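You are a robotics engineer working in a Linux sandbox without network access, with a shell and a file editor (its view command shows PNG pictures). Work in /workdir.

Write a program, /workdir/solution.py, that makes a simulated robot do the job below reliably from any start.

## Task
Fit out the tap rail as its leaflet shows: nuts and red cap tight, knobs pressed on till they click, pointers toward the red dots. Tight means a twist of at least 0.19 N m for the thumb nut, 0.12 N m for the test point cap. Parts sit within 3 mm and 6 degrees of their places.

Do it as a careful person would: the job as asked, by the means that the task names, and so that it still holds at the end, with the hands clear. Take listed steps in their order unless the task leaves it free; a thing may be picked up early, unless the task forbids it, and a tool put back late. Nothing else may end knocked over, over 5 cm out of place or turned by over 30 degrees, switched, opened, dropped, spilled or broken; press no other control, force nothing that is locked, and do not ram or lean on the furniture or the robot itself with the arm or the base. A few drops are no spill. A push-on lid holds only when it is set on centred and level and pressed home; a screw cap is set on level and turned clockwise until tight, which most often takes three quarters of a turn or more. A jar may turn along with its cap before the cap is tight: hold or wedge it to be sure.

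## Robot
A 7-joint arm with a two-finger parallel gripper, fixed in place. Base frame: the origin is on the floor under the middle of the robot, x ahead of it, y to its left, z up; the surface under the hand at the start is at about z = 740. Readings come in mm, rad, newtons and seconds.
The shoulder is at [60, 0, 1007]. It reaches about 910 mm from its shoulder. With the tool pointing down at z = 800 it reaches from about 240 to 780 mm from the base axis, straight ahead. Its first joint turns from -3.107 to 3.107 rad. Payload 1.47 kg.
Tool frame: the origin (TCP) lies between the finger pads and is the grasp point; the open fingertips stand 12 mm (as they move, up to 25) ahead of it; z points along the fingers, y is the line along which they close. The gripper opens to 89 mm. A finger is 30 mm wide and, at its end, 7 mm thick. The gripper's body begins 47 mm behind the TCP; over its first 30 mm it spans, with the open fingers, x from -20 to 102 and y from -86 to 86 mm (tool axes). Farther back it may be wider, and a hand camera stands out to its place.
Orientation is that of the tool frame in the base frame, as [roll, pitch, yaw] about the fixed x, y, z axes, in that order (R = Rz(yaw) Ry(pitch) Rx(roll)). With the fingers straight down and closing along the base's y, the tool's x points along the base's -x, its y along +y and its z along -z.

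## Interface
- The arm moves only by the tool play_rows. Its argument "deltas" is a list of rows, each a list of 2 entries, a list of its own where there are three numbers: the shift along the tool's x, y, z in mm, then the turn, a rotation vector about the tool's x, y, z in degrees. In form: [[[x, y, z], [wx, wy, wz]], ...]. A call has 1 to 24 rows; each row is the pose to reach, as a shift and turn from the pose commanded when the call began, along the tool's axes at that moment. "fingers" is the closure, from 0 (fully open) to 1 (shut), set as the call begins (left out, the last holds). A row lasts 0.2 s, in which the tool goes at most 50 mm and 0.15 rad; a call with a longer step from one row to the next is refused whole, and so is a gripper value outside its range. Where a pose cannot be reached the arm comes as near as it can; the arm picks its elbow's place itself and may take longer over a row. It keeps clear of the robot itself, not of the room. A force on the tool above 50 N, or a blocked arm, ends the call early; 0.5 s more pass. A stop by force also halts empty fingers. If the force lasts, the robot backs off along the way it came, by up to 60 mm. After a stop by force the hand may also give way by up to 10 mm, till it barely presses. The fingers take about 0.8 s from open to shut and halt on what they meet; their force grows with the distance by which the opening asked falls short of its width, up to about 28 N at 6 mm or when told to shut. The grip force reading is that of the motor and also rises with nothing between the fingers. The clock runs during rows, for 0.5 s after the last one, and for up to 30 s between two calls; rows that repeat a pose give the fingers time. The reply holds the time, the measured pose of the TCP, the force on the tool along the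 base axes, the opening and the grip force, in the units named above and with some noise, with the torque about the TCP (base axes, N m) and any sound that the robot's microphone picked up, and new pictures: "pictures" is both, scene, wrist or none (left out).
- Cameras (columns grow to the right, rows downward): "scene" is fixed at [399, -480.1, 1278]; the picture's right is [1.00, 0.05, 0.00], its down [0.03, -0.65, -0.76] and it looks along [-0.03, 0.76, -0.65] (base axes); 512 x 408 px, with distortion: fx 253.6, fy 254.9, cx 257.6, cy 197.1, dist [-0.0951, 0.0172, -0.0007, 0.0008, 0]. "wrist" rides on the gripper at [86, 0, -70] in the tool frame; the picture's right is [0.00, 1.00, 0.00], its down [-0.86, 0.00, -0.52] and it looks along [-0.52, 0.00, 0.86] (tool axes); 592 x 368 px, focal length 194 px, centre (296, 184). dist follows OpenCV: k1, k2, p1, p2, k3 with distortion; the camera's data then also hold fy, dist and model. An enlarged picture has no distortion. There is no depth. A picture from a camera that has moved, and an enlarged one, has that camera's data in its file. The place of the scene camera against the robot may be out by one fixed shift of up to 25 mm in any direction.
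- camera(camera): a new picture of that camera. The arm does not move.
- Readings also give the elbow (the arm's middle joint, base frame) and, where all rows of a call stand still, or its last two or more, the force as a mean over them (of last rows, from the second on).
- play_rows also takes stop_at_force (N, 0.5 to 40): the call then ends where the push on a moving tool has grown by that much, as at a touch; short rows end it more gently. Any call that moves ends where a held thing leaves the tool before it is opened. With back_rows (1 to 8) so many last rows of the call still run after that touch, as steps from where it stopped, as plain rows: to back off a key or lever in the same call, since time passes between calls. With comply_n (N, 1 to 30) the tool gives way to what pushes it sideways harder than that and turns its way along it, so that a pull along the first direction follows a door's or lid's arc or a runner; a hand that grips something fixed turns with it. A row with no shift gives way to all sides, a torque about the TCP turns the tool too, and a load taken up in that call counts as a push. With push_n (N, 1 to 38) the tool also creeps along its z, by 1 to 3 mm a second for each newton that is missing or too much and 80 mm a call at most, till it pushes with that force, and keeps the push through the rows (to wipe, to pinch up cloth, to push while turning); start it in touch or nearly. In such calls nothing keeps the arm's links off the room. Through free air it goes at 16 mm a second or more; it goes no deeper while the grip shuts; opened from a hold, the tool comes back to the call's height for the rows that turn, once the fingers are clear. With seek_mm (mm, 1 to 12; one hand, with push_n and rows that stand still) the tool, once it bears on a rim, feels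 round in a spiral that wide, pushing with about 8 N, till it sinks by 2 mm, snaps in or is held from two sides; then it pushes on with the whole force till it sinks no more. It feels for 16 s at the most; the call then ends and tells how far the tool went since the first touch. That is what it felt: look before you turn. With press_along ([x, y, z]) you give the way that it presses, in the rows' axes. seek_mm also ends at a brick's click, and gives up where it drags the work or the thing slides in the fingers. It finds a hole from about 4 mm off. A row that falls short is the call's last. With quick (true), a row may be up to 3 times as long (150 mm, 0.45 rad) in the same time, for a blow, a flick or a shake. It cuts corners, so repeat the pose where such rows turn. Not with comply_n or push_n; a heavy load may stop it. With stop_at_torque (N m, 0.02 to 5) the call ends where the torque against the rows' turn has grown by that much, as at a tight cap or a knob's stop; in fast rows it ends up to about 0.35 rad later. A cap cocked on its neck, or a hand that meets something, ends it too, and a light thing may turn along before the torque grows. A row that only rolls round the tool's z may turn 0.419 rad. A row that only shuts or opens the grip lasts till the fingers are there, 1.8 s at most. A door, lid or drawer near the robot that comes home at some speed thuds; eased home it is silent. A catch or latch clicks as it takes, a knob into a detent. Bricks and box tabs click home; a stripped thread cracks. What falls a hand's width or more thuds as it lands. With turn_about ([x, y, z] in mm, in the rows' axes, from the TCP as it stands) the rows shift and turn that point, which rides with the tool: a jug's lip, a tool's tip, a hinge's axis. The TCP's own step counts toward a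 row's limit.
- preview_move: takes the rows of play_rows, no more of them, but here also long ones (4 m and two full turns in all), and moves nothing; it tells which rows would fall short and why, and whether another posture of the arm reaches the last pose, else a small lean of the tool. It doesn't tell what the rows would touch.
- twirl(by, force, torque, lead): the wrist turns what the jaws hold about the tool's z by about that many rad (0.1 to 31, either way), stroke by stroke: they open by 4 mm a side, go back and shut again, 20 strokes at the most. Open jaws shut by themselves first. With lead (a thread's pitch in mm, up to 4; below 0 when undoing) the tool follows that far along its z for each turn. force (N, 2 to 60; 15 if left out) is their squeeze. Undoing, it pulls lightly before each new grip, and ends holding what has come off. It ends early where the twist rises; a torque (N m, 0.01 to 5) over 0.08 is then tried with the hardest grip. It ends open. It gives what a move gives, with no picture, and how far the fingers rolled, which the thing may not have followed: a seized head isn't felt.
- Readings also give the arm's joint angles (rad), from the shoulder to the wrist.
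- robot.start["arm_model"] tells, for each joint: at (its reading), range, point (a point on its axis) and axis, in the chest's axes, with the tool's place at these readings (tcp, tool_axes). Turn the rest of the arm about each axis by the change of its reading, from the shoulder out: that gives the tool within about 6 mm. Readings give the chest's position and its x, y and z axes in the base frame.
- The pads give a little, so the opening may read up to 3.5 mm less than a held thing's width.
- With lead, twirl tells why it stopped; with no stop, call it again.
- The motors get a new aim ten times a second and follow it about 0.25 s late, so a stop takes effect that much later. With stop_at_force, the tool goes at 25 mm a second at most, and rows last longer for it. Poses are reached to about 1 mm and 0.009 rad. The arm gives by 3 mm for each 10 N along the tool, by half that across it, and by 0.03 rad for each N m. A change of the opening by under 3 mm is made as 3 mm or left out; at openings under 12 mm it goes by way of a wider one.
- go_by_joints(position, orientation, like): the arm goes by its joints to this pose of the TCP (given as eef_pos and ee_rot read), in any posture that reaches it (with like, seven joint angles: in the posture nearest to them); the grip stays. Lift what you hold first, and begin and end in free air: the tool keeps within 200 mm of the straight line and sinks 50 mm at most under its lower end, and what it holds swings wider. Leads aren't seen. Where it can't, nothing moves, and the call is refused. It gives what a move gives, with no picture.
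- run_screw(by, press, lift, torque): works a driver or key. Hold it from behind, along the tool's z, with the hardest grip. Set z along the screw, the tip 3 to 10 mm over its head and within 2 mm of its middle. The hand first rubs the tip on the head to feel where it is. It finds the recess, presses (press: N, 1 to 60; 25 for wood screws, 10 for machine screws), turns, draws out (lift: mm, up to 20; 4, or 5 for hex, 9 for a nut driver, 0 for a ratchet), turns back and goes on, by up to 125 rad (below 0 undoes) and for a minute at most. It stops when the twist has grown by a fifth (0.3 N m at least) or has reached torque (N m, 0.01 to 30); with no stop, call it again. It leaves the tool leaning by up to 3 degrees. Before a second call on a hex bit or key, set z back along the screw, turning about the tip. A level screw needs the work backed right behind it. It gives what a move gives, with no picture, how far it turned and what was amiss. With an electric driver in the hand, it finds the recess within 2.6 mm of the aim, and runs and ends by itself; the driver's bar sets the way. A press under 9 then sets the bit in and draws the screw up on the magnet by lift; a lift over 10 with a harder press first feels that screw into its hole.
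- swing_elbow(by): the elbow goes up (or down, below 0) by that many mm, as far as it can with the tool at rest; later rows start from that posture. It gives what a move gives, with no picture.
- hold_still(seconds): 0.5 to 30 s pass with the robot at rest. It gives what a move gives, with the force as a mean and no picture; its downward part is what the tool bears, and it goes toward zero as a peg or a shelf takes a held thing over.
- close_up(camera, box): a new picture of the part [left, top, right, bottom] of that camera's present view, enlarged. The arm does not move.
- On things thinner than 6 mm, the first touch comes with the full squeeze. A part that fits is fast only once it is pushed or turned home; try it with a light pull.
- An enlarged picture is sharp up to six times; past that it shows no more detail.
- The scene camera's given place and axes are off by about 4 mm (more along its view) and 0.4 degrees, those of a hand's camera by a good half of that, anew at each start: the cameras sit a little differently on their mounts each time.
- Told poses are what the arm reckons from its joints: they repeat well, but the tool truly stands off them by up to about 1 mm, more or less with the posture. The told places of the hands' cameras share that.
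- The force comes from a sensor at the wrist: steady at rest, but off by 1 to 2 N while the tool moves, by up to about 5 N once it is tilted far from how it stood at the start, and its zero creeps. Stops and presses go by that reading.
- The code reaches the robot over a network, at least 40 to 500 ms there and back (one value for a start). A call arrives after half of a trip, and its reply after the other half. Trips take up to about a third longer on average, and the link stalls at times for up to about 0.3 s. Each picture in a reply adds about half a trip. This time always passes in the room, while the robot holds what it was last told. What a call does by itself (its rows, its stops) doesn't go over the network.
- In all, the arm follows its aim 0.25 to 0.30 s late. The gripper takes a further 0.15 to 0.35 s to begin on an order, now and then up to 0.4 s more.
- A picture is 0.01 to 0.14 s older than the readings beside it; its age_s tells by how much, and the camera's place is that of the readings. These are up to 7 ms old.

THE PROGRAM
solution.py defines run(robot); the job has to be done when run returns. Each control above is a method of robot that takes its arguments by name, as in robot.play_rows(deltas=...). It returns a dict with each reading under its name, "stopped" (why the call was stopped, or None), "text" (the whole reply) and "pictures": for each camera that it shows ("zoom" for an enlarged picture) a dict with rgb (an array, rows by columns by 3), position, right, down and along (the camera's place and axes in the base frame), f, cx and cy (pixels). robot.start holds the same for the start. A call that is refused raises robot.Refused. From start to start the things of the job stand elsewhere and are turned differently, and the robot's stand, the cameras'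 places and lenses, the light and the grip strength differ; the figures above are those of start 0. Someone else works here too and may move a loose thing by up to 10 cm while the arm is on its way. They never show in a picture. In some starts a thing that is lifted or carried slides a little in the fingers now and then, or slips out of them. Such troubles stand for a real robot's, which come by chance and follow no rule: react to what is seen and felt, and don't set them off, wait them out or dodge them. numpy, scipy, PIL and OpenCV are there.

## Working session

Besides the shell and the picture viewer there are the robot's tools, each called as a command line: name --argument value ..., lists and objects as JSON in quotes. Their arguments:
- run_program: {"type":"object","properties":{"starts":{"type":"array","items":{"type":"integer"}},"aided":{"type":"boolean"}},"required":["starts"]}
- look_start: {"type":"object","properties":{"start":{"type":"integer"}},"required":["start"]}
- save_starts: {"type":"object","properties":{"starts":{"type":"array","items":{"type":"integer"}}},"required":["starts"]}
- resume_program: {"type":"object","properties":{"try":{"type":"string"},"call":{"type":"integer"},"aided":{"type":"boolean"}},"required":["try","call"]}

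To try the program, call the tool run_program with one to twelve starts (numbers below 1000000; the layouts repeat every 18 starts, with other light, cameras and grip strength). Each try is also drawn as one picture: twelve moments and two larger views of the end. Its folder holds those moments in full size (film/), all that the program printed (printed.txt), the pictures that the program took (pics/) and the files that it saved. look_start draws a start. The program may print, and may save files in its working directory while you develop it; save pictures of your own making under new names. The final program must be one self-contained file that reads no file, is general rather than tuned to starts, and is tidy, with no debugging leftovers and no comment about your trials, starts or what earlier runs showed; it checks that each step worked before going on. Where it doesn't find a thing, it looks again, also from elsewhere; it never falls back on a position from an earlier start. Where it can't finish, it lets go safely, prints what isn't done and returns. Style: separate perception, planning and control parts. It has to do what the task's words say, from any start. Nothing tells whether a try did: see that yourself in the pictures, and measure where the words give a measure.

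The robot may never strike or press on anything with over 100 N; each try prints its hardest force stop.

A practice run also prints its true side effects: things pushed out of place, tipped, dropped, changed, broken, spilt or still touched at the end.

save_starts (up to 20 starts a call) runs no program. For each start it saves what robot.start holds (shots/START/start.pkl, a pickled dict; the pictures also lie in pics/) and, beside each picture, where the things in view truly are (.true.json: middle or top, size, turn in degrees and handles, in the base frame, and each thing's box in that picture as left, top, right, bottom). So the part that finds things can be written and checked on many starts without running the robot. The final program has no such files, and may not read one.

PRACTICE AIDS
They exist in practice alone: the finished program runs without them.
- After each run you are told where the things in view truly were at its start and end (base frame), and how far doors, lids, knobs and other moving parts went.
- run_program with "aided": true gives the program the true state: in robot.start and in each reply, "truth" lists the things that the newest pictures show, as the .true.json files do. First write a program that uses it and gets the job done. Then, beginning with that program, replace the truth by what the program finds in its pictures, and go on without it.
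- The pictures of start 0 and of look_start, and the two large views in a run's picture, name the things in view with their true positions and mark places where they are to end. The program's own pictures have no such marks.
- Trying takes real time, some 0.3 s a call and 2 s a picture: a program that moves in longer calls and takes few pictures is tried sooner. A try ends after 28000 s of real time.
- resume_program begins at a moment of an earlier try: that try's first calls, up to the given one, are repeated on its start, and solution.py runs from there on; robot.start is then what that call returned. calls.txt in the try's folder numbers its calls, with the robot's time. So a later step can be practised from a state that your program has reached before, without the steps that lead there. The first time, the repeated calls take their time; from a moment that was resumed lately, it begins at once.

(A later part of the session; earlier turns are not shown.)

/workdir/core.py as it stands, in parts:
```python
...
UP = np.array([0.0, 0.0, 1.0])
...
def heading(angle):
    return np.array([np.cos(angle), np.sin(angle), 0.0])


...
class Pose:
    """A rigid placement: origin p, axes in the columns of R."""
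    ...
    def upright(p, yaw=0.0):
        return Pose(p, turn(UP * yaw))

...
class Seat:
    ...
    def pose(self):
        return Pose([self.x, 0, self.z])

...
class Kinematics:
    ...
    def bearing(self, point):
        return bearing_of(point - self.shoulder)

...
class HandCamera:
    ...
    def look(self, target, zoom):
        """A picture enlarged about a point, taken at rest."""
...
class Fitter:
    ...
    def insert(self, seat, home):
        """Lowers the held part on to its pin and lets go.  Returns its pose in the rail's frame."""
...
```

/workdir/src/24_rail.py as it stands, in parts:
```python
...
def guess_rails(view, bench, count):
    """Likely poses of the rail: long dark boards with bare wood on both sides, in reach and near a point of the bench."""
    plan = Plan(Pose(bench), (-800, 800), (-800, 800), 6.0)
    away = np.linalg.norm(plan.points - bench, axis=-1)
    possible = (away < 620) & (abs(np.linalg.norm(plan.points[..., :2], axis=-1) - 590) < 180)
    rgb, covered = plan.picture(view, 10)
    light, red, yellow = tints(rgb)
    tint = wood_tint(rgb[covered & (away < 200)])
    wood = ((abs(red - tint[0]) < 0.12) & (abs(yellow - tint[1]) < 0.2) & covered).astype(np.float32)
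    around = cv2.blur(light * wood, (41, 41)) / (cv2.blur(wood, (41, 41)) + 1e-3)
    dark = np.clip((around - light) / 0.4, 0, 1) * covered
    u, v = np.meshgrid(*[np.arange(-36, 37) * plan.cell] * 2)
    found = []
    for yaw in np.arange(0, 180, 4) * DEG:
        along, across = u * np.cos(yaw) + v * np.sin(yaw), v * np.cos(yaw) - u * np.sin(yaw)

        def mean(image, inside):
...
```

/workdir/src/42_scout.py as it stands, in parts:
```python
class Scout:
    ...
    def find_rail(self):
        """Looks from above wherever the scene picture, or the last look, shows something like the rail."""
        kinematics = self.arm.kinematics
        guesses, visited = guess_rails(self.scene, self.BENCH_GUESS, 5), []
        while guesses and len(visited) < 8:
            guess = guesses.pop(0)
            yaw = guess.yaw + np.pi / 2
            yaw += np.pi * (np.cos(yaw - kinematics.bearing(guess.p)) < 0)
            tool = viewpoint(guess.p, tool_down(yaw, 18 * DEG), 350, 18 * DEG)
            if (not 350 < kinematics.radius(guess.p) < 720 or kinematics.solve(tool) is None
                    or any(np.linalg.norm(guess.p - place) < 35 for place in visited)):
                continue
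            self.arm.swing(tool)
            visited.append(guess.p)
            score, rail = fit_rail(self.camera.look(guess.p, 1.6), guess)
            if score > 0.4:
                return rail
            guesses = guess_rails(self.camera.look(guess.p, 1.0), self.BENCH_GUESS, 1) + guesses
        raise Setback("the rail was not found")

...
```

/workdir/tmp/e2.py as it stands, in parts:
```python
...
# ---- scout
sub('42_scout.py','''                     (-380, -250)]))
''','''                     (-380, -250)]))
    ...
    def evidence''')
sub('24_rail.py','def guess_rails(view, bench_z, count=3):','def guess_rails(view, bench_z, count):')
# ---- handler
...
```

```bash
cd /workdir; cat src/44_job.py; cat src/40_arm.py
```

```text
class Fitter:
    """Fits one part after another to the rail, and checks each."""

    ATTEMPTS = 8
    # The push (N) that gets a held part on to its pin.
    PUSH = {CAPS: 5, NUTS: 5, KNOBS: 24}

    def __init__(self, handler):
        self.handler, self.arm, self.camera = handler, handler.arm, handler.camera
        self.bench, self.planner = handler.bench, handler.planner
        self.rail = self.bench.rail  # as it showed at the present seat
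        self.visited = False         # whether a part may be on the present pin
        self.clicks = 0              # how many had been heard when the present seat was begun

    def complete(self, seat):
        """Fits a seat's part, trying again after a setback."""
        self.rail, self.visited, self.clicks = self.bench.rail, False, self.arm.clicks
        for attempt in range(self.ATTEMPTS):
            try:
                if attempt:
                    self.handler.back_off()
                self.fit(seat)
                self.bench.mark_fitted(seat)
                return
            except Setback as setback:
                print(f"{seat.name}: {setback}")
        raise Setback(f"the {seat.name} could not be fitted")

    def fit(self, seat):
        kind, handler = seat.kind, self.handler
        tool, found = None, None
        if self.visited:
            tool = self.planner.at_seat(seat)
            handler.travel(tool.raised(seat.depth + 25))
            self.arm.set_gap(GRIPS[kind][0].width + Grip.LET_GO)
            found = self.inspect(seat)
        if found is None:
            handler.fetch(kind, self.bench.rail @ seat.pose)
        elif self.askew(seat, found) or kind not in (CAPS, NUTS, SEALS, KNOBS) and not self.is_home(seat, found):
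            self.take_off(seat, found)
        if handler.move is not None:
            tool = self.align(seat)
            found = self.insert(seat, tool)
            if kind is KNOBS:
                found = self.inspect(seat)
                if found is None or self.askew(seat, found):
                    raise Setback("it does not point to its dot")
        if kind in TIGHT:
            self.screw_down(seat, tool, found)
        elif kind in (SEALS, KNOBS):
            self.press_home(seat, tool)
        found = self.inspect(seat)
        if found is None or not self.is_home(seat, found):
            raise Setback("it is not in its place")

    def inspect(self, seat):
        """The pose, in the rail's frame, of the part on a seat's pin; None if none shows."""
        kind = seat.kind
        view = self.camera.look(self.rail.to_world([seat.x, 0, seat.z + kind.face]), 1.3 if kind is PANELS else 3)
        view.screens.append((self.bench.assembly(), self.rail))
        score, pose = sight_seated(view, seat, self.rail)
        return pose if score > 0.7 * kind.sure else None

    @staticmethod
    def askew(seat, pose):
        return seat.kind.period > 0 and abs(wrap(pose.yaw, seat.kind.period)) > 4 * DEG

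    def is_home(self, seat, pose):
        """Whether a part shows in its place.  A twist or a click has told more than a picture can."""
        allowed = 3.6 if seat.kind in (CAPS, NUTS, KNOBS) else 2.4
        return abs(pose.p[2] - seat.z) < allowed and not self.askew(seat, pose)

    def take_off(self, seat, found):
        """Lifts a part that sits badly off its pin again."""
        part = Part(seat.kind, self.rail @ found)
        move = self.planner.transfer(part, self.rail @ seat.pose)
        if move is None:
            raise Setback("it sits badly and cannot be gripped")
        self.handler.travel(move.take.raised(seat.depth + 25))
        self.arm.set_gap(move.grip.width + move.grip.room)
        self.handler.grasp(move, [])
        self.clicks = self.arm.clicks

    def align(self, seat):
        """Brings the held part just over its pin.  Returns the tool's pose that has the part home."""
        arm, handler, kind = self.arm, self.handler, seat.kind
        tool = handler.tool_for(self.rail @ seat.pose, handler.move.leave)
        target, views = self.rail.to_world([seat.x, 0, seat.entry + 8]), []
        self.visited = True
        if kind is PANELS:
            handler.travel(tool.raised(seat.depth + 20))
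        else:
            handler.travel(tool.raised(seat.depth + 69))
            views.append(self.camera.look(target, 3))
            arm.line(tool.raised(seat.depth + 14), 15)
        views.append(self.camera.look(target, 1.3 if kind is PANELS else 3))
        handler.check_held(views[-1])
        if kind is not PANELS:
            for view in views:
                view.screens.append((kind.shape, view.tool @ handler.in_hand))
            self.rail = sight_pin(views, self.bench.assembly(), seat.pin, self.bench.rail)
        return handler.tool_for(self.rail @ seat.pose, tool)

    def insert(self, seat, home):
        """Lowers the held part on to its pin and lets go.  Returns its pose in the rail's frame."""
        arm, kind = self.arm, seat.kind
        arm.line(home.raised(seat.depth + 3))
        arm.zero_force()
        near = home.raised(max(-3, seat.depth - 6))
        arm.feel(near, 1.2, 3 if kind is SEALS else 4) or arm.feel(home.raised(-4), 2.5)
        enough = home.p[2] + (seat.depth - 2.5 if kind in TIGHT else min(8, seat.depth - 4))
        if kind in TIGHT:
            self.start_thread()
        elif kind is not SEALS and arm.pose.p[2] > enough:
            arm.press(self.PUSH.get(kind, 8), home.p[2] + 2)
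        if kind is not SEALS and arm.pose.p[2] > enough:
            self.feel_for_pin(seat, home)
            if arm.pose.p[2] > enough:
                raise Setback("it does not go on to its pin")
        found = self.rail.inverse() @ arm.pose @ self.handler.in_hand
        self.handler.let_go(0 if kind in TIGHT else 25)
        return found

    def feel_for_pin(self, seat, home):
        arm = self.arm
        arm.rest(6, push_n=max(8, 0.7 * self.PUSH.get(seat.kind, 8)), seek_mm=4)
        if seat.kind in TIGHT:
            self.start_thread()
        else:
            arm.feel(home.raised(-4), 2.5)

    def start_thread(self):
        """Turns the held part a third of a turn under a light push, so that its thread takes."""
        arm = self.arm
        arm.rest(5, push_n=5)
        for _ in range(3):
            if arm.joints[6] < 1.9:
                arm.follow([arm.aim @ spin_by(0.15 * i) for i in range(1, 7)], push_n=5)

    def screw_down(self, seat, tool, found):
        """Runs a threaded part down and proves that it is tight."""
        arm, needed = self.arm, TIGHT[seat.kind]
        open_gap = GRIPS[seat.kind][0].width + Grip.LET_GO
        if arm.pose.p[2] > tool.p[2] + found.p[2] - seat.z + 5:
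            arm.feel(tool.raised(found.p[2] - seat.z), 4)
        turned, stopped = 0.0, None
        while not stopped and turned < 70:
            stopped, rolled = arm.twirl(20, needed + 0.075, 1.0)
            turned += max(rolled, 5)
        for _ in range(3):
            borne = arm.twist(needed + 0.06) if stopped and "twist" in stopped else 0.0
            arm.set_gap(open_gap)
            if borne > needed + 0.025:
                break
            arm.line(arm.aim @ spin_by(-35 * DEG))
        arm.line(arm.aim.raised(25), 12)
        if borne <= needed + 0.025:
            raise Setback(f"it did not come tight: {stopped}")

    def press_home(self, seat, tool):
        """Presses on a part's top with the fingertips: astride the nipple for a seal, shut for a knob."""
        arm, kind = self.arm, seat.kind
        gap = 11.0 if kind is SEALS else 6.0
        home = Pose(self.rail.to_world([seat.x, 0, seat.z + kind.height + tip_ahead(gap)]), tool.R)
        arm.line(home.raised(seat.depth + 6))
        arm.set_gap(gap)
        arm.zero_force()
        arm.feel(home.raised(-3), 2.0)
        if kind is SEALS:
            if arm.press(26, home.p[2] - 2) > home.p[2] + 1.3:
                arm.press(43, home.p[2] + 0.3)
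        elif arm.clicks == self.clicks:
            arm.press(46, home.p[2] - 3, till_click=True)
        if kind is KNOBS:
            arm.line(home.raised(25), 12)
        arm.set_gap(GRIPS[kind][0].width + Grip.LET_GO)  # round a nipple, they may have closed on it
        arm.line(home.raised(25), 12)
        if kind is KNOBS and arm.clicks == self.clicks:
            raise Setback("it has not clicked")


def run(robot):
    scout = Scout(robot, Arm(robot))
    handler = None
    try:
        scout.prepare()
        handler = Handler(scout)
        fitter = Fitter(handler)
        for seat in SEATS:
            fitter.complete(seat)
    except Setback as setback:
        print(f"Stopped: {setback}.")
    if handler is not None:
        for step in (handler.back_off, scout.rise):
            try:
                step()
            except Setback as setback:
                print(f"While clearing the hand: {setback}.")
    missing = [seat.name for seat in SEATS if scout.bench is None or seat not in scout.bench.fitted]
    print("Not done: " + "; ".join(missing) if missing else "The tap rail is fitted out.")
# =============================================================================
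# Control
# =============================================================================


class Setback(Exception):
    """A step did not work; it may be tried again."""


def spin_by(angle):
    """A turn about the tool's z; above zero it is clockwise as seen from above."""
    return Pose.upright([0, 0, 0], angle)


class Arm:
    """Moves the robot and keeps track of its readings and of the pose that it was last told."""

    GIVE = np.array([0.15, 0.15, 0.3])

    def __init__(self, robot):
        self.robot = robot
        self.kinematics = Kinematics(robot.start)
        self.aim = tool_pose(robot.start)
        self.tare = np.zeros(3)
        self.clicks = 0
        self.take(robot.start)

    @staticmethod
    def only_slipped(stopped):
        """Whether a call was stopped by no more than a change in the grip, as when a soft part gives."""
        return "left the tool" in (stopped or "")

    def take(self, reading):
        """Notes a reading and keeps the commanded pose in step with it.  Returns why the call stopped, or None."""
        self.reading, self.pose, self.still = reading, tool_pose(reading), False
        self.gap, self.joints = reading["finger_gap"], np.array(reading["joint angles"])
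        self.force = np.array(reading.get("mean force", reading["ft_force"]), float) - self.tare
        self.clicks += any(sound in str(reading.get("heard")) for sound in ("snap", "click"))
        load = self.force if np.linalg.norm(self.force) > 2.5 else np.zeros(3)
        unloaded = self.pose.p - self.pose.R @ (self.GIVE * (self.pose.R.T @ load))
        askew = np.clip(rotvec_of(self.aim.R @ self.pose.R.T), -0.006, 0.006)
        self.aim = Pose(unloaded + np.clip(self.aim.p - unloaded, -0.7, 0.7), turn(askew) @ self.pose.R)
        return reading.get("stopped")

    def follow(self, poses, **options):
        """Runs through these tool poses, one a row.  Returns why it was stopped, or None."""
        for first in range(0, len(poses), 24):
            batch = poses[first:first + 24]
            moves = [self.aim.inverse() @ pose for pose in batch]
            try:
                reading = self.robot.play_rows(
                    deltas=[[move.p.tolist(), np.degrees(rotvec_of(move.R)).tolist()] for move in moves], **options)
            except self.robot.Refused as refusal:
                raise Setback(f"a move was refused: {refusal}") from refusal
            self.aim = batch[-1]
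            if self.take(reading):
                return reading["stopped"]
        return None

    def go(self, poses):
        """Follows a path through free air to its end."""
        stopped = self.follow(poses)
        if not stopped and poses and np.linalg.norm(self.pose.p - poses[-1].p) > 1.5:
            stopped = self.follow(between(self.aim, poses[-1], 25))
        if stopped or poses and np.linalg.norm(self.pose.p - poses[-1].p) > 5:
            raise Setback(f"the arm did not arrive: {stopped or 'out of reach'}")

    def line(self, goal, step=35.0):
        self.go(between(self.aim, goal, step))

    def feel(self, goal, step, force=4.0):
        """Goes straight toward a pose, step mm a row.  Returns whether it met something."""
        gap = self.gap
        for _ in range(4):
            stopped = self.follow(between(self.aim, goal, step), stop_at_force=force)
            if not self.only_slipped(stopped):
                break
            if self.gap < gap - 3:
                raise Setback("it has slipped out of the fingers")
        return bool(stopped)

    def posture(self, goal):
        joints = self.kinematics.solve(goal)
        if joints is None:
            raise Setback("a pose is out of reach")
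        return joints

    def swing(self, goal):
        """Goes to a pose by the joints, high over the bench."""
        joints = self.posture(goal)
        try:
            reading = self.robot.go_by_joints(position=goal.p.tolist(), like=joints.tolist(),
                                              orientation=Rotation.from_matrix(goal.R).as_euler("xyz").tolist())
        except self.robot.Refused:
            self.go(self.kinematics.sweep(self.aim, self.joints, goal, joints))
            return
        self.aim = goal
        if self.take(reading):
            raise Setback(f"the arm did not arrive: {reading['stopped']}")

    def rest(self, rows=3, **options):
        stopped = self.follow([self.aim] * rows, **options)
        self.still = True
        return stopped

    def settle(self):
        if not self.still:
            self.rest(1)

    def zero_force(self):
        self.rest()
        self.tare = self.tare + self.force
        self.force = np.zeros(3)

    def set_gap(self, gap):
        self.rest(2, fingers=float(np.clip(1 - gap / FULL_GAP, 0, 1)))

    def press(self, force, floor, till_click=False):
        """Pushes straight down in short steps till the tool bears this force, then eases off.

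        It also ends at the height floor.  Returns the height that was reached.
        """
        clicks, start, told = self.clicks, self.pose.p, np.zeros(3)
        for _ in range(30):
            missing = force - self.force[2]
            if missing < 1.5 or self.pose.p[2] < floor or till_click and self.clicks > clicks:
                break
            step = self.GIVE * self.force * [1, 1, 0] - UP * np.clip(0.55 * missing, 1.2, 3.5)
            stopped = self.follow([self.aim.shifted(step * share) for share in (0.5, 1, 1, 1)])
            if stopped and not self.only_slipped(stopped):
                return self.pose.p[2]
            start, told = (self.pose.p, np.zeros(3)) if stopped else (start, told + step)
        reached = self.pose.p
        self.follow(between(self.aim, self.aim.shifted(reached - start - told), 4.0))
        return reached[2]

    def twirl(self, by, torque, lead):
        stopped = self.take(self.robot.twirl(by=by, force=15, torque=torque, lead=lead))
        return stopped, abs(self.reading.get("fingers rolled", by))

    def twist(self, torque):
        """Grips and turns on in small steps till this torque resists.  Returns the most that was borne."""
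        def felt(angle):
            self.follow([self.aim @ spin_by(angle)] * 2)
            return self.reading["ft_torque"][2]

        zero = np.mean([felt(0) for _ in range(4)])
        self.set_gap(0)
        twists, most = [felt(2 * DEG) - zero for _ in range(2)], 0.0
        while most < torque and len(twists) < 16:
            twists.append(felt(1.5 * DEG) - zero)
            most = max(most, np.mean(twists[-3:]))
        return most


class HandCamera:
    """Takes pictures with the wrist camera.  Its pose is reckoned from the arm's readings."""

    def __init__(self, robot, arm):
        self.robot, self.arm = robot, arm
        self.whole = View(robot.start["pictures"]["wrist"])
        self.mount = arm.pose.inverse() @ self.whole.camera

    def look(self, target, zoom):
        """A picture enlarged about a point, taken at rest."""
        self.arm.settle()
        camera = self.arm.pose @ self.mount
        local = camera.to_local(target)
        middle = self.whole.centre + self.whole.f * local[:2] / max(local[2], 1.0)
        size = self.whole.size / zoom
        corner = np.clip(middle - size / 2, 0, self.whole.size - size)
        picture = self.robot.close_up(camera="wrist", box=np.r_[corner, corner + size].tolist())["pictures"]["zoom"]
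        view = View(picture, camera, self.arm.pose)
        view.screens = [(finger_screen(self.arm.gap), view.tool)]
        return view
```

```bash
cd /workdir; cat src/12_things.py; cat src/30_arm_model.py; cat devrun.py; cat tmp/rg.py; cat tmp/exp_slip.py
```

```text
# The rail's frame: origin on the bench under the middle nipple, x toward the
# test point, y toward the forks.  A part's frame: origin in the middle of its
# foot, axes as the rail's once the part is fitted.

TAP_XS = (-70.0, 0.0, 70.0)
POST_XS = (-112.0, 122.0)
TEST_POINT_X = 178.0
BOARD = box(-175, 205, -35, 52.5, 0, 10)
TUBE = box(-160, 194, -11.5, 11.5, 10, 32)
ALONG_Y = turn([-np.pi / 2, 0, 0])


def nipple(x):
    return [Lathe([(4.35, 32), (4.35, 49.6), (3.0, 51.3)], [(2.05, 51.3)], Pose([x, 0, 0]))]


def fork(x):
    return [box(x - 11, x + 11, 30, 36, 10, 52.5), box(x - 11, x - 5.3, 30, 36, 52.5, 66),
            box(x + 5.3, x + 11, 30, 36, 52.5, 66)]


def post(x):
    return [Prism(polygon(7.55, 6, np.pi / 6), 32, 77.7, Pose([x, 0, 0])),
            Lathe([(2.85, 77.7), (2.85, 91.4), (2.05, 92.2)], at=Pose([x, 0, 0]))]


def test_point(x):
    return [Prism(polygon(10.2, 6, np.pi / 6), 32, 41, Pose([x, 0, 0])),
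            Lathe([(4.9, 41), (4.9, 49.2), (3.95, 50.2)], at=Pose([x, 0, 0]))]


def bore_mark(radius, z):
    """The mouth of a blind bore.  It alone tells which way up its part is, so its many corners give it weight."""
    return Mark(polygon(radius, 140), z)


RAIL = Shape([BOARD, TUBE, *test_point(TEST_POINT_X), *post(POST_XS[0]), *post(POST_XS[1]),
              *(solid for x in TAP_XS for solid in nipple(x) + fork(x))], step=2.5)

CAP = Shape([Lathe([(11.6, 0.1), (11.6, 14.4), (10.8, 15.2)], smooth=[1]), bore_mark(5.5, 0.1)], 0.8)
SEAL = Shape([Lathe([(9, 0.4), (9, 7.3), (8.4, 8)], [(4.85, 0), (4.85, 7.35), (5.5, 8)])], 0.7)
TAP_BODY = Shape([Lathe([(11.7, 0), (11.7, 12.3)]), box(-11.6, 11.6, -12.5, 12.5, 12.3, 25.5),
                  Lathe([(3.9, 25.5), (3.9, 70.9), (2.5, 72.3)])])
TAP = Shape([*TAP_BODY.solids,
             Prism(polygon(7, 6, np.pi / 6), 12.5, 22.6, Pose([0, 0, 18.1], ALONG_Y)),
             Lathe([(4.35, 22.6), (4.35, 40.6)], [(2.2, 40.6)], Pose([0, 0, 18.1], ALONG_Y))])
SWITCH = Shape([box(-15.35, 15.35, -12.85, 12.85, 3.9, 12.85), *(Mark(polygon(4.65, 32), z) for z in (3.9, 12.85)),
                box(-15.35, -13.4, -12.85, 12.85, 0, 3.9), box(13.4, 15.35, -12.85, 12.85, 0, 3.9)], 0.9)
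RED_DOTS = np.array([(x, 23.35, 10.5) for x in TAP_XS])
PANEL_FACE = Shape([*(Mark(polygon(5.65, 36, 0, x), 10.5) for x in TAP_XS),
                    *(Mark(polygon(3.7, 24, 0, x), 10.5) for x in POST_XS),
                    *(Mark(polygon(3.0, 16, 0, x, y), z) for x, y, z in RED_DOTS)])
PANEL = Shape([box(-130, 140, -27, 27, 8, 10.5), box(-130, 140, -27, -25, 0, 8), box(-130, 140, 25, 27, 0, 8),
               *PANEL_FACE.solids], 4.0)
NUT = Shape([Lathe([(7.5, 0), (7.5, 5.4), (13, 5.41), (13, 13.35), (12.35, 14)],
                   [(3.3, 0), (3.3, 13.35), (3.95, 14)])], 0.8)
BEZEL = Shape([Lathe([(18.5, 0.8), (18.5, 6.8), (17.5, 8)], [(4.6, 0), (4.6, 6.8), (5.45, 8)])], 1.0)
KNOB = Shape([Lathe([(17, 0.2), (17, 24.1), (15.2, 25.3)], smooth=[2]), bore_mark(4.4, 0.2)], 1.0)
POINTER = Shape([Mark(rectangle(-1.5, 1.5, 0.8, 15.6), 26)], 0.5)


@dataclass(frozen=True, eq=False)
class Kind:
    """A sort of loose part."""

    name: str
    shape: Shape
    colour: str
    face: float           # height of the face by which it is found
    radius: float         # of that face
    height: float
    band: tuple           # the heights between which the fingers may grip it
    rests: tuple          # how it may lie after a fall: its tilt and its turn about its own axis, in degrees
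    steady: float         # the tilt, in degrees, from which it comes to stand by itself
    sure: float           # the share of its edges that has to show
    period: float = 0.0   # the turn after which it looks the same; 0 if any turn will do
    turned: bool = True   # whether its outline is the same from all sides

    @property
    def core(self):
        """The middle of its bulk."""
        return min(self.face, self.height / 2) * UP


ON_EDGE, ON_TOP = (90, 0), (180, 0)
CAPS = Kind("red cap", CAP, "red", 15, 11.2, 15.2, (1, 14), (ON_EDGE, ON_TOP), 31, 0.4)
SEALS = Kind("seal", SEAL, "green", 8, 8.8, 8, (0.5, 7.5), (ON_EDGE,), 35, 0.45)
TAPS = Kind("tap", TAP, "brass", 22, 13, 72.3, (30, 66), ((95, 0), (95, 90), (95, 180)), 4, 0.3, 2 * np.pi, False)
SWITCHES = Kind("spark switch", SWITCH, "blue", 12.85, 14, 12.85, (4, 12.5), (ON_EDGE, (90, 90), ON_TOP), 31, 0.45,
                np.pi, False)
PANELS = Kind("control panel", PANEL, "grey", 10.5, 27, 10.5, (0, 10.5), (), 0, 0.53, 2 * np.pi, False)
NUTS = Kind("thumb nut", NUT, "grey", 14, 12.7, 14, (5.5, 13.5), ((44, 0), ON_EDGE, ON_TOP), 20, 0.5)
BEZELS = Kind("bezel", BEZEL, "grey", 8, 18, 8, (0.5, 7.5), (ON_EDGE,), 35, 0.5)
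KNOBS = Kind("knob", KNOB, "grey", 24.5, 16.6, 26, (1, 24), (ON_EDGE, ON_TOP), 31, 0.5, 2 * np.pi)
KINDS = (CAPS, SEALS, TAPS, SWITCHES, PANELS, NUTS, BEZELS, KNOBS)

# The twist (N m) that makes a threaded part tight.
TIGHT = {CAPS: 0.12, NUTS: 0.19}


@dataclass(frozen=True, eq=False)
class Seat:
    """Where a part belongs on the rail."""

    kind: Kind
    x: float
    z: float       # of the part's foot when it is home
    entry: float   # of the part's foot when it meets its pin
    pin: Shape     # what it goes on to

    @property
    def pose(self):
        return Pose([self.x, 0, self.z])

    @property
    def depth(self):
        return self.entry - self.z

    @property
    def name(self):
        return f"{self.kind.name} at x = {self.x:.0f} on the rail"


SPINDLE_TOP = 113.7


def spindles(*xs):
    return Shape([Lathe([(3.9, SPINDLE_TOP - 22), (3.9, SPINDLE_TOP - 1.4), (2.5, SPINDLE_TOP)], at=Pose([x, 0, 0]))
                  for x in xs], 0.6)


# In the leaflet's order.
SEATS = [Seat(CAPS, TEST_POINT_X, 41.4, 50.2, Shape(test_point(TEST_POINT_X), 0.6)),
         *(Seat(SEALS, x, 33.2, 51.3, Shape(nipple(x), 0.6)) for x in TAP_XS),
         *(Seat(TAPS, x, 41.4, 51.3, Shape(nipple(x), 0.6)) for x in TAP_XS),
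         *(Seat(SWITCHES, x, 63.3, SPINDLE_TOP - 3.9, spindles(x)) for x in TAP_XS),
         Seat(PANELS, 0, 70.9, SPINDLE_TOP - 8, spindles(*TAP_XS)),
         *(Seat(NUTS, x, 81.3, 92.2, Shape(post(x)[1:], 0.5)) for x in POST_XS),
         *(Seat(BEZELS, x, 81.5, SPINDLE_TOP, spindles(x)) for x in TAP_XS),
         *(Seat(KNOBS, x, 93.7, SPINDLE_TOP, spindles(x)) for x in TAP_XS)]


# =============================================================================
# Planning
# =============================================================================

FULL_GAP = 88.8
CAMERA_IN_TOOL = np.array([86.0, 0.0, -70.0])


def tool_down(yaw, lean=0.0):
    """Tool axes with the camera toward yaw; a positive lean points the fingers that way too."""
    x = heading(yaw)
    return np.c_[x, np.cross(-UP, x), -UP] @ turn([0, lean, 0])


def tip_ahead(gap):
    """How far the fingertips stand ahead of the TCP; they swing on an arc."""
    return np.sqrt(53.0 ** 2 - ((gap - 19) / 2) ** 2) - 27.8


def tip_corners(gap):
    """The corners of the fingertips in the tool's frame: away from the camera, and toward it."""
    return np.array([(x, 0, tip_ahead(gap)) for x in (-15.0, 15.0)])


def hand_boxes(gap):
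    """The hand as boxes (x from, x to, |y| from, |y| to, z of the front face) that reach back."""
    half, tip = gap / 2, tip_ahead(gap)
    elbow_y, elbow_z = np.interp(gap, [0, 22, 62, 89], [53, 63, 79, 87]), np.interp(
        gap, [0, 22, 40, 62, 89], [-37, -42, -47, -55, -66])
    boxes = [(-16, 16, half, half + 7, tip), (-9, 9, half, half + 14, tip - 9),
             (-15, 15, half - 2, half + 17, tip - 39), (-22, 32, 0, 51, -47), (-38, 38, 0, 51, -105),
             (-57, 0, 0, 18, -79), (72, 112, 0, 15, -65), (0, 80, 0, 12, -86), (-70, 70, 0, 70, -160)]
    for share in np.arange(6) / 6:
        boxes.append((-8, 8, half, half + 18 + (share + 1 / 6) * (elbow_y - half - 18),
                      tip - 43 + share * (elbow_z - tip + 43)))
    return np.array(boxes, float)


def hand_clearance(points, tool, gap):
    """Least distance from the hand to these points, below zero where one lies inside it."""
    x, y, z = tool.to_local(points).T
    near = (abs(x) < 170) & (abs(y) < 150)
    if not near.any():
        return 60.0
    x, y, z = x[near, None], abs(y[near, None]), z[near, None]
    x0, x1, y0, y1, front = hand_boxes(gap).T
    outside = np.stack([np.maximum(x0 - x, x - x1), np.maximum(np.where(y0 > 0, y0 - y, -99), y - y1), z - front])
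    distance = np.linalg.norm(np.maximum(outside, 0), axis=0) + np.minimum(outside.max(0), 0)
    return min(60.0, distance.min())


def blocks_sight(points, tool):
    """Whether any of these points on top of things stands between the hand's camera and the fingertips."""
    x, y, z = tool.to_local(points).T
    line = np.interp(x, [0, CAMERA_IN_TOOL[0]], [tip_ahead(30), CAMERA_IN_TOOL[2]])
    return ((x > 16) & (x < CAMERA_IN_TOOL[0] + 10) & (abs(y) < 15) & (z < line + 14)).any()


def finger_screen(gap):
    """The fingers as a shape, to tell what they hide from the camera."""
    half, tip = gap / 2, tip_ahead(gap)
    solids = []
    for side in (-1, 1):
        for x, thick, back, front in ((16, 7, 40, 0), (9, 14, 45, 9), (15, 18, 70, 39)):
            y0, y1 = sorted((side * (half + 1), side * (half + thick)))
            solids.append(box(-x, x, y0, y1, tip - back, tip - front))
    return Shape(solids)


class Kinematics:
    """The arm as the robot describes it, kept in one upright posture."""

    EASY = np.array([(-2.9, 2.9), (-0.55, 1.9), (-1, 1), (0.62, 2.9), (-2.9, 2.9), (0.2, 2.9), (-2.9, 2.9)])
    WRIST = 247.0
    HOUSING = 80.0
    REACH = 717.0

    def __init__(self, start):
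        model = start["arm_model"]
        chest = Pose(start["chest position"], np.transpose(start["chest axes"]))
        self.rest = np.array(model["at"])
        self.points = chest.to_world(model["point"])
        self.axes = unit(np.array(model["axis"]) @ chest.R.T)
        self.tool = tool_pose(start)
        self.shoulder = self.points[0]

    def bearing(self, point):
        return bearing_of(point - self.shoulder)

    def radius(self, point):
        return np.hypot(*(point - self.shoulder)[:2])

    def stretch(self, tool):
        """How far the wrist is from the shoulder."""
        return np.linalg.norm(tool.p - self.WRIST * tool.R[:, 2] - self.shoulder)

    def above(self, tool, height):
        """The pose raised to a height, and drawn in or pushed out where the arm could not hold it there."""
        tool = tool.raised(max(0.0, height - tool.p[2]))
        outward = heading(self.bearing(tool.p - self.WRIST * tool.R[:, 2]))
        poses = [tool.shifted(shift * outward) for shift in sorted(range(-200, 151, 8), key=abs)]
        poses = [pose for pose in poses if self.stretch(pose) < self.REACH] or [tool]
        return next((pose for pose in poses if self.solve(pose) is not None), poses[0])

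    def forward(self, joints):
        """The tool's pose, its Jacobian and the place of each joint."""
        link, points, axes = Pose(), [], []
        for point, axis, angle in zip(self.points, self.axes, joints - self.rest):
            points.append(link.to_world(point))
            axes.append(link.R @ axis)
            spin = turn(axis * angle)
            link = link @ Pose(point - spin @ point, spin)
        tool = link @ self.tool
        return tool, np.vstack([np.cross(axes, tool.p - np.array(points)).T, np.transpose(axes)]), points

    def solve(self, goal):
        """Joint angles for a tool pose, or None where it is out of comfortable reach."""
        if self.stretch(goal) > self.REACH:
            return None
        bearing = self.bearing(goal.p - self.WRIST * goal.R[:, 2])
        joints = np.array([bearing, 0.3, 0, 1.5, 0, 1.3, wrap(bearing - goal.yaw)])
        for _ in range(25):
            tool, jacobian, _ = self.forward(joints)
            error = np.r_[(goal.p - tool.p) / 300, cv2.Rodrigues(goal.R @ tool.R.T)[0].ravel()]
            if abs(error).max() < 5e-4:
                joints[6] = wrap(joints[6])
                return joints if ((joints > self.EASY[:, 0]) & (joints < self.EASY[:, 1])).all() else None
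            jacobian[:3] /= 300
            jacobian[:, 2] = 0
            step = jacobian.T @ np.linalg.solve(jacobian @ jacobian.T + 1e-4 * np.eye(6), error)
            joints = joints + step * min(1, 0.5 / abs(step).max())
        return None

    def wrist_is_clear(self, joints, points, level):
        """Whether the housing of the sixth joint stays over the bench and these points on top of things."""
        middle = self.forward(joints)[2][5]
        under = points[np.linalg.norm((points - middle)[:, :2], axis=1) < self.HOUSING]
        return middle[2] - self.HOUSING > under[:, 2].max(initial=level + 10)

    def sweep(self, start, start_joints, goal, goal_joints):
        """Tool poses for rows that go round the shoulder and keep the wrist off its stop."""
        swing = wrap(self.bearing(goal.p) - self.bearing(start.p))
        roll = swing - (goal_joints[6] - start_joints[6])
        roll += wrap(goal.yaw - start.yaw - roll)
        lean = rotvec_of(turn(-UP * roll) @ goal.R @ start.R.T)
        count = int(max(abs(swing) * 750 + np.linalg.norm(goal.p - start.p), 350 * (abs(roll) + np.linalg.norm(lean))) / 45) + 1
        poses = []
        for share in np.arange(1, count + 1) / count:
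            radius = (1 - share) * self.radius(start.p) + share * self.radius(goal.p)
            point = self.shoulder + radius * heading(self.bearing(start.p) + share * swing)
            point[2] = (1 - share) * start.p[2] + share * goal.p[2]
            poses.append(Pose(point, turn(UP * roll * share) @ turn(lean * share) @ start.R))
        return poses


def between(start, goal, step=40.0):
    """Tool poses for the rows of a straight move; none if there is no way to go."""
    spin = rotvec_of(goal.R @ start.R.T)
    count = int(np.ceil(max(np.linalg.norm(goal.p - start.p) / step, np.linalg.norm(spin) / 0.13) - 1e-3))
    return [Pose(start.p + share * (goal.p - start.p), turn(share * spin) @ start.R)
            for share in np.arange(1, count + 1) / max(count, 1)]


def tool_pose(reading):
    return Pose(reading["eef_pos"], Rotation.from_euler("xyz", reading["ee_rot"]).as_matrix())


def viewpoint(target, axes, distance, sight):
    """The tool pose that puts the target this far from the camera, at the angle sight from the tool's z."""
    line = np.array([-np.sin(sight), 0, np.cos(sight)])
    return Pose(target - axes @ (CAMERA_IN_TOOL + distance * line), axes)




# ---- development harness ----
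import pickle, os, io, time as _time
np.set_printoptions(precision=2, suppress=True, linewidth=170)
_ROBOT=[None]; _LOG=[None]
class _P(pickle.Pickler):
    def persistent_id(self, o):
        if o is _ROBOT[0] and o is not None: return 'robot'
        for i,k in enumerate(KINDS):
            if o is k: return 'k%d'%i
        for i,k in enumerate(SEATS):
            if o is k: return 's%d'%i
        if isinstance(o,type) and globals().get(o.__name__) is o and o.__module__==__name__: return 'c'+o.__name__
class _U(pickle.Unpickler):
    def persistent_load(self, i):
        return _ROBOT[0] if i=='robot' else {'k':KINDS,'s':SEATS}[i[0]][int(i[1:])] if i[0] in 'ks' else globals()[i[1:]]
def dump(o,name):
    with open(name,'wb') as f: _P(f).dump(o)
def load(name): return _U(open(name,'rb')).load()
def log(*a):
    if _LOG[0]: print(*[round(float(x),2) if isinstance(x,(float,np.floating)) else x for x in a],file=_LOG[0],flush=True)
class Spy:
    def __init__(s,robot,n=0): s._r=robot; s.start=robot.start; s.Refused=robot.Refused; s.n=n; s.t=0
    def __getattr__(s,name):
        f=getattr(s._r,name)
        def g(**k):
            try: r=f(**k)
            except s.Refused as e:
                s.n+=1; log('    REFUSED',name,str(e)[:150]); raise
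            s.n+=1; s.t=r.get('time',s.t)
            st=r.get('stopped')
            if st and 'as was asked' not in st and 'torque asked' not in st: log('    STOP #%d'%s.n,name,st[:200])
            if r.get('heard'): log('    HEARD #%d'%s.n,r['heard'])
            if 'seek_mm' in k: log('    SEEK',r['text'].split('chest axes')[1].split('\n',1)[1:])
            return r
        return g
def _wrap(owner,name,show):
    f=owner[name] if isinstance(owner,dict) else getattr(owner,name)
    def g(*a,**k):
        r=f(*a,**k)
        if _LOG[0] and (name!='feel' or r): log('  ',name,*show(r,*a,**k))
        return r
    if isinstance(owner,dict): owner[name]=g
    else: setattr(owner,name,g)
def lean_of(T): return round(np.degrees(np.arctan2(T.R[2,0],-T.R[2,2])))
_G=globals(); _LV=[0]
def _held(r,v,k,e):
    s,p=refine([v],k.shape,r[1],np.array([3,1,3,.1,.1,0 if k.turned else .05]),r[1].R)
    d=e.inverse()@p
    return r[0],v.tool.R.T@(r[1].p-e.p),wrap(r[1].yaw-e.yaw)/DEG,'| free',s,v.tool.R.T@(p.p-e.p),v.tool.R.T@rotvec_of(p.R@e.R.T)/DEG
_wrap(_G,'sight_held',_held)
_wrap(_G,'sight_pin',lambda r,v,a,p,rail:(r.p-rail.p,))
_wrap(_G,'sight_seated',lambda r,v,s,rail:(r[0],r[1].p-s.pose.p,r[1].yaw/DEG))
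_wrap(_G,'calibrate',lambda r,v,rail:(len(v),r[1].p,r[1].yaw/DEG,r[2]))
_wrap(_G,'fit_rail',lambda r,v,g:(r[0],r[1].p))
def _parts(b): return ['%s %.2f %.0f,%.0f;'%(p.kind.name[:7],p.score,*p.pose.p[:2]) for p in b.parts]
_wrap(Scout,'survey',lambda r,s,n:(n,*_parts(s.bench)))
_wrap(Scout,'look_at',lambda r,s,p:(p.kind.name,p.pose.p[:2],'->',*((r[1].score,r[1].pose.p-p.pose.p,wrap(r[1].pose.yaw-p.pose.yaw,p.kind.period or 1e-9)/DEG) if r[1] else ('GONE',))))
_wrap(Planner,'next_move',lambda r,s,k,g:('none',) if r is None else (r.part.kind.name,'direct' if r.goal is g else 'RELOCATE to %s'%r.goal.p,'tilt',round(r.part.pose.tilt/DEG),'->',round(r.goal.tilt/DEG),'grip %.0f+%.0f'%(r.grip.width,r.grip.room),'lean',lean_of(r.take),'->',lean_of(r.leave),'clear',hand_clearance(s.bench.obstacles(r.part),r.take,r.grip.width+r.grip.room),hand_clearance(s.bench.clutter,r.take,r.grip.width+r.grip.room)))
_wrap(Handler,'grasp',lambda r,s,m,v:('gap',s.arm.gap,s.arm.reading['gripper_force'],s.in_hand.p,'foot z',(m.take@s.in_hand).p[2]-s.bench.level))
_wrap(PartFinder,'examine',lambda r,s,k,v,p:('#%d'%_ROBOT[0].n,k.name,p[:2],'->',r.score,r.middle,'axis',r.pose.R[:,2]))
_wrap(Handler,'put_down',lambda r,s,t:('#%d'%_ROBOT[0].n,))
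_wrap(Handler,'holds_something',lambda r,s:(r,s.arm.gap))
_wrap(Handler,'travel',lambda r,s,g:(s.arm.joints,)) if 0 else None
_wrap(Arm,'feel',lambda r,s,g,*a:('met at',s.pose.p-g.p,s.force,np.array(s.reading['ft_torque']))) if os.environ.get('FEEL','1') else None
_wrap(Arm,'press',lambda r,s,f,fl,till_click=False:(f,'over floor',r-fl,'left',s.force))
_wrap(Arm,'twist',lambda r,s,t:(r,))
_wrap(Arm,'twirl',lambda r,s,*a:(r[1],(r[0] or '')[:30],s.pose.p[2]))
_wrap(Fitter,'insert',lambda r,s,seat,h:(r.p-seat.pose.p,))
_complete=Fitter.complete
def complete(self,seat):
    i=SEATS.index(seat); R=_ROBOT[0]
    self.handler.scout.scene=None
    dump((self,R.n),'ck%d.pkl'%i); log('SEAT',i,seat.name,'call',R.n,'t',R.t,'real',round(_time.time()-_T0[0]),'j',self.arm.joints)
    _complete(self,seat)
Fitter.complete=complete
_print=print
def print(*a,**k):
    if 'file' not in k: log('PRINT #%d'%_ROBOT[0].n if _ROBOT[0] else '',*a)
    _print(*a,**k)
_look=HandCamera.look
def look_and_keep(self,target,zoom):
    v=_look(self,target,zoom)
    with open('views.pkl','ab') as f: _P(f).dump((_ROBOT[0].n,cv2.imencode('.png',v.rgb)[1],v.camera,v.tool,v.f,v.centre,self.arm.gap))
    return v
HandCamera.look=look_and_keep
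def views_of(run):
    f=open('/workdir/runs/%s/views.pkl'%run,'rb'); out={}
    while True:
        try: n,rgb,cam,tool,fl,c,gap=_U(f).load()
        except EOFError: return out
        v=View(dict(rgb=cv2.imdecode(rgb,1),f=fl,cx=c[0]+.5,cy=c[1]+.5),cam,tool); v.screens=[(finger_screen(gap),tool)]; v.gap=gap; out[n]=v
_run=run; _T0=[0]; RESUME=None; LAST=19
def resumed(R):
    fitter,R.n=load('/workdir/runs/%s/ck%d.pkl'%RESUME)
    if not hasattr(fitter.bench,'fallen'): fitter.bench.fallen=set()
    if not hasattr(fitter.bench,'bumps'): fitter.bench.bumps=[]
    return fitter
def run(robot):
    R=_ROBOT[0]=Spy(robot); _LOG[0]=open('log.txt','w'); _T0[0]=_time.time()
    if not RESUME or not robot.start['time']: return _run(R)
    fitter=resumed(R)
    try:
        for seat in SEATS[RESUME[1]:LAST]: fitter.complete(seat)
    except Setback as e: print('Stopped',e)
    fitter.handler.back_off(); fitter.handler.scout.rise()
from tmp.pv import *
import pickle,glob,inspect
base=inspect.getsource(guess_rails).replace("guesses.append(Pose.upright(middle, yaw))","guesses.append(Pose.upright(middle, yaw)); guesses[-1].s=score; guesses[-1].t=tint")
base=base.replace("(-950, 950), (-950, 950), 6.0","(bench[0]-700,bench[0]+700),(bench[1]-700,bench[1]+700), 6.0").replace("np.arange(0, 180, 4)","np.arange(0,180,4)")
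TR={0:(604,16),1:(598,60),2:(154,-560),3:(600,110),4:(106,-548),5:(160,-548),6:(652,-50),7:(598,10),8:(595,60),9:(595,55),10:(605,80),11:(605,160),12:(5,-552),13:(598,106),14:(648,50),15:(598,148),16:(106,-548),17:(646,112)}
S=sorted(int(p.split('/')[1]) for p in glob.glob('shots/*'))
D={s:pickle.load(open('shots/%d/start.pkl'%s,'rb')) for s in S}
for a,b in eval(sys.argv[1]):
    exec(base.replace("< 0.12","< %f"%a).replace("< 0.2)","< %f)"%b))
    out=[]
    for s in S:
        st=D[s]; v=View(st['pictures']['scene']); h=np.r_[st['eef_pos'][:2],740.]
        g=[p for p in guess_rails(v,h,6)]
        ok=[np.linalg.norm(p.p[:2]-TR[s%18])<70 for p in g]
        t=max([p.s for p,o in zip(g,ok) if o],default=0); f=max([p for p,o in zip(g,ok) if not o],key=lambda p:p.s,default=None)
        f and out.append((round(float(t/f.s),2),s,f.p[:2].round().tolist()))
    print(a,b,sorted(out)[:7],np.median([o[0] for o in out]))
def run(robot):
    R=_ROBOT[0]=Spy(robot); _LOG[0]=open('log.txt','w'); _T0[0]=_time.time()
    F=resumed(R); R.n=CALL; H=F.handler; S=H.scout; B=F.bench; A=F.arm
    A.take(robot.start); A.aim=A.pose
    kind=SEATS[RESUME[1]].kind
    B.parts.remove(min(B.parts_of(kind),key=lambda p:np.linalg.norm((p.middle-A.pose.p)[:2])) if kind is not TAPS else B.parts_of(kind)[0])
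    try:
        A.set_gap(30); S.recover(kind,A.pose.p)
        for seat in SEATS[RESUME[1]:LAST]: F.complete(seat)
    except Setback as e: print('Stopped',e)
    H.back_off(); S.rise()
```

```bash
cd /workdir; cat > tmp/e.py <<'EOF'
from tmp.ed import *
sub('24_rail.py','''    """Likely poses of the rail: long dark boards with bare wood on both sides, in reach and near a point of the bench."""''',
'''    """Likely poses of the rail near a point of the bench: long dark boards in reach, with bare wood on both sides."""''')
sub('24_rail.py','''(abs(red - tint[0]) < 0.12) & (abs(yellow - tint[1]) < 0.2)''','''(abs(red - tint[0]) < 0.09) & (abs(yellow - tint[1]) < 0.15)''')
sub('42_scout.py','''        guesses, visited = guess_rails(self.scene, self.BENCH_GUESS, 5), []
        while guesses and len(visited) < 8:
''','''        start = np.r_[self.arm.pose.p[:2], self.BENCH_GUESS]
        ahead = kinematics.bearing(start)
        guesses, visited = guess_rails(self.scene, start, 4), []
        guesses.insert(2, Pose.upright(550 * heading(ahead) + UP * self.BENCH_GUESS, ahead + np.pi / 2))
        while guesses and len(visited) < 12:
''')
sub('42_scout.py','''guess_rails(self.camera.look(guess.p, 1.0), self.BENCH_GUESS, 1) + guesses''','''guess_rails(self.camera.look(guess.p, 1.0), guess.p, 1) + guesses''')
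sub('42_scout.py','''        """Looks from above wherever the scene picture, or the last look, shows something like the rail."""''',
'''        """Looks from above where the scene picture or the last look shows something like it, and straight ahead."""''')
EOF
./py tmp/e.py; grep -n "wood_tint" src/*; cat mkcore mkexp; cat tmp/pv.py; sed -n 1,80p src/26_parts.py
```

```text
src/24_rail.py:33:def wood_tint(rgb):
src/24_rail.py:47:    tint = wood_tint(rgb[covered & (away < 200)])
src/42_scout.py:90:        self.wood = wood_tint([view.rgb[::4, ::4] for view in views])
#!/bin/bash
cd /workdir; cat src/[0-4]*.py > core.py
#!/bin/bash
cd /workdir; ./mkcore; cat core.py devrun.py exp.py > solution.py; python3 -c "import solution"
from dev import *
import json,sys,solution
from solution import *
def fitter_of(run,i):
    solution._ROBOT[0]=object()
    return solution.load('/workdir/runs/%s/ck%d.pkl'%(run,i))[0]
import builtins; print=builtins.print
# Redness and yellowness of each colour, counted from those of the bench's wood.
COLOURS = {"wood": (0, 0), "brass": (0.04, 0.5), "blue": (-0.55, -0.8), "green": (-0.62, 0.03),
           "grey": (-0.21, -0.33), "red": (0.75, -0.27), "orange": (0.35, 0.12)}


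def has_colour(rgb, colour, wood):
    _, red, yellow = tints(rgb)
    distances = [(red - wood[0] - r) ** 2 + (yellow - wood[1] - y) ** 2 for r, y in COLOURS.values()]
    return np.argmin(distances, 0) == list(COLOURS).index(colour)


def kernel_mean(image, inside):
    return cv2.filter2D(image.astype(np.float32), -1, (inside / inside.sum()).astype(np.float32),
                        borderType=cv2.BORDER_CONSTANT)


def peaks(score, spacing, least, most):
    """Cells of the highest local maxima."""
    top = cv2.dilate(score, np.ones((2 * spacing + 1,) * 2, np.uint8))
    cells = np.argwhere((score >= top) & (score > least))
    return sorted(map(tuple, cells), key=lambda cell: -score[cell])[:most]


@dataclass(eq=False)
class Part:
    kind: Kind
    pose: Pose
    score: float = 0.0
    examined: bool = False  # whether it was seen from all sides

    @property
    def stands(self):
        return self.pose.tilt < 20 * DEG

    @property
    def middle(self):
        return self.pose.to_world(self.kind.core)

    @property
    def surface(self):
        return self.pose.to_world(self.kind.shape.surface)

    def distance(self, points):
        """How far points lie beside the part, as seen from above."""
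        ends = [(-110, 0, 0), (120, 0, 0)] if self.kind is PANELS else [(0, 0, 0), (0, 0, self.kind.height)]
        first, last = self.pose.to_world(ends)[:, :2]
        way, offsets = unit(last - first), points[..., :2] - first
        along = np.clip(offsets @ way, 0, np.linalg.norm(last - first))
        return np.linalg.norm(offsets - along[..., None] * way, axis=-1) - self.kind.radius

    def overlaps(self, other):
        return min(self.distance(other.middle) - 0.7 * other.kind.radius,
                   other.distance(self.middle) - 0.7 * self.kind.radius) < 0


def at_rest(kind, axes, point):
    """The pose of a part with these axes that lies on the bench with its middle over a point."""
    lowest = (kind.shape.surface @ axes.T)[:, 2].min()
    return Pose(point - (axes @ kind.core) * [1, 1, 0] - lowest * UP, axes)


class PartFinder:
    """Finds loose parts that stand on the bench, round the rail with what is fitted to it."""

    def __init__(self, rail, assembly, wood):
        self.rail, self.assembly, self.wood = rail, assembly, wood

    def in_sight(self, point, view, border=0.0):
        """Whether a point shows, at least border mm inside the picture."""
        sight = point + np.outer(np.arange(0, 200, 2.0), unit(view.camera.p - point))
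        screens = view.screens + [(self.assembly, self.rail)]
        return (view.shows(view.project(point), border * view.f / np.linalg.norm(view.camera.p - point))
                and not any(shape.holds(place.to_local(sight), -2).any() for shape, place in screens))

    def off_board(self, points, margin=0.0):
        return ~BOARD.holds(self.rail.to_local(points) * [1, 1, 0] + 5 * UP, -margin)

    def spots(self, kind, view):
        """Places where something of the kind's colour and size stands."""
        plan = Plan.under(view, self.rail, 1.5)
```

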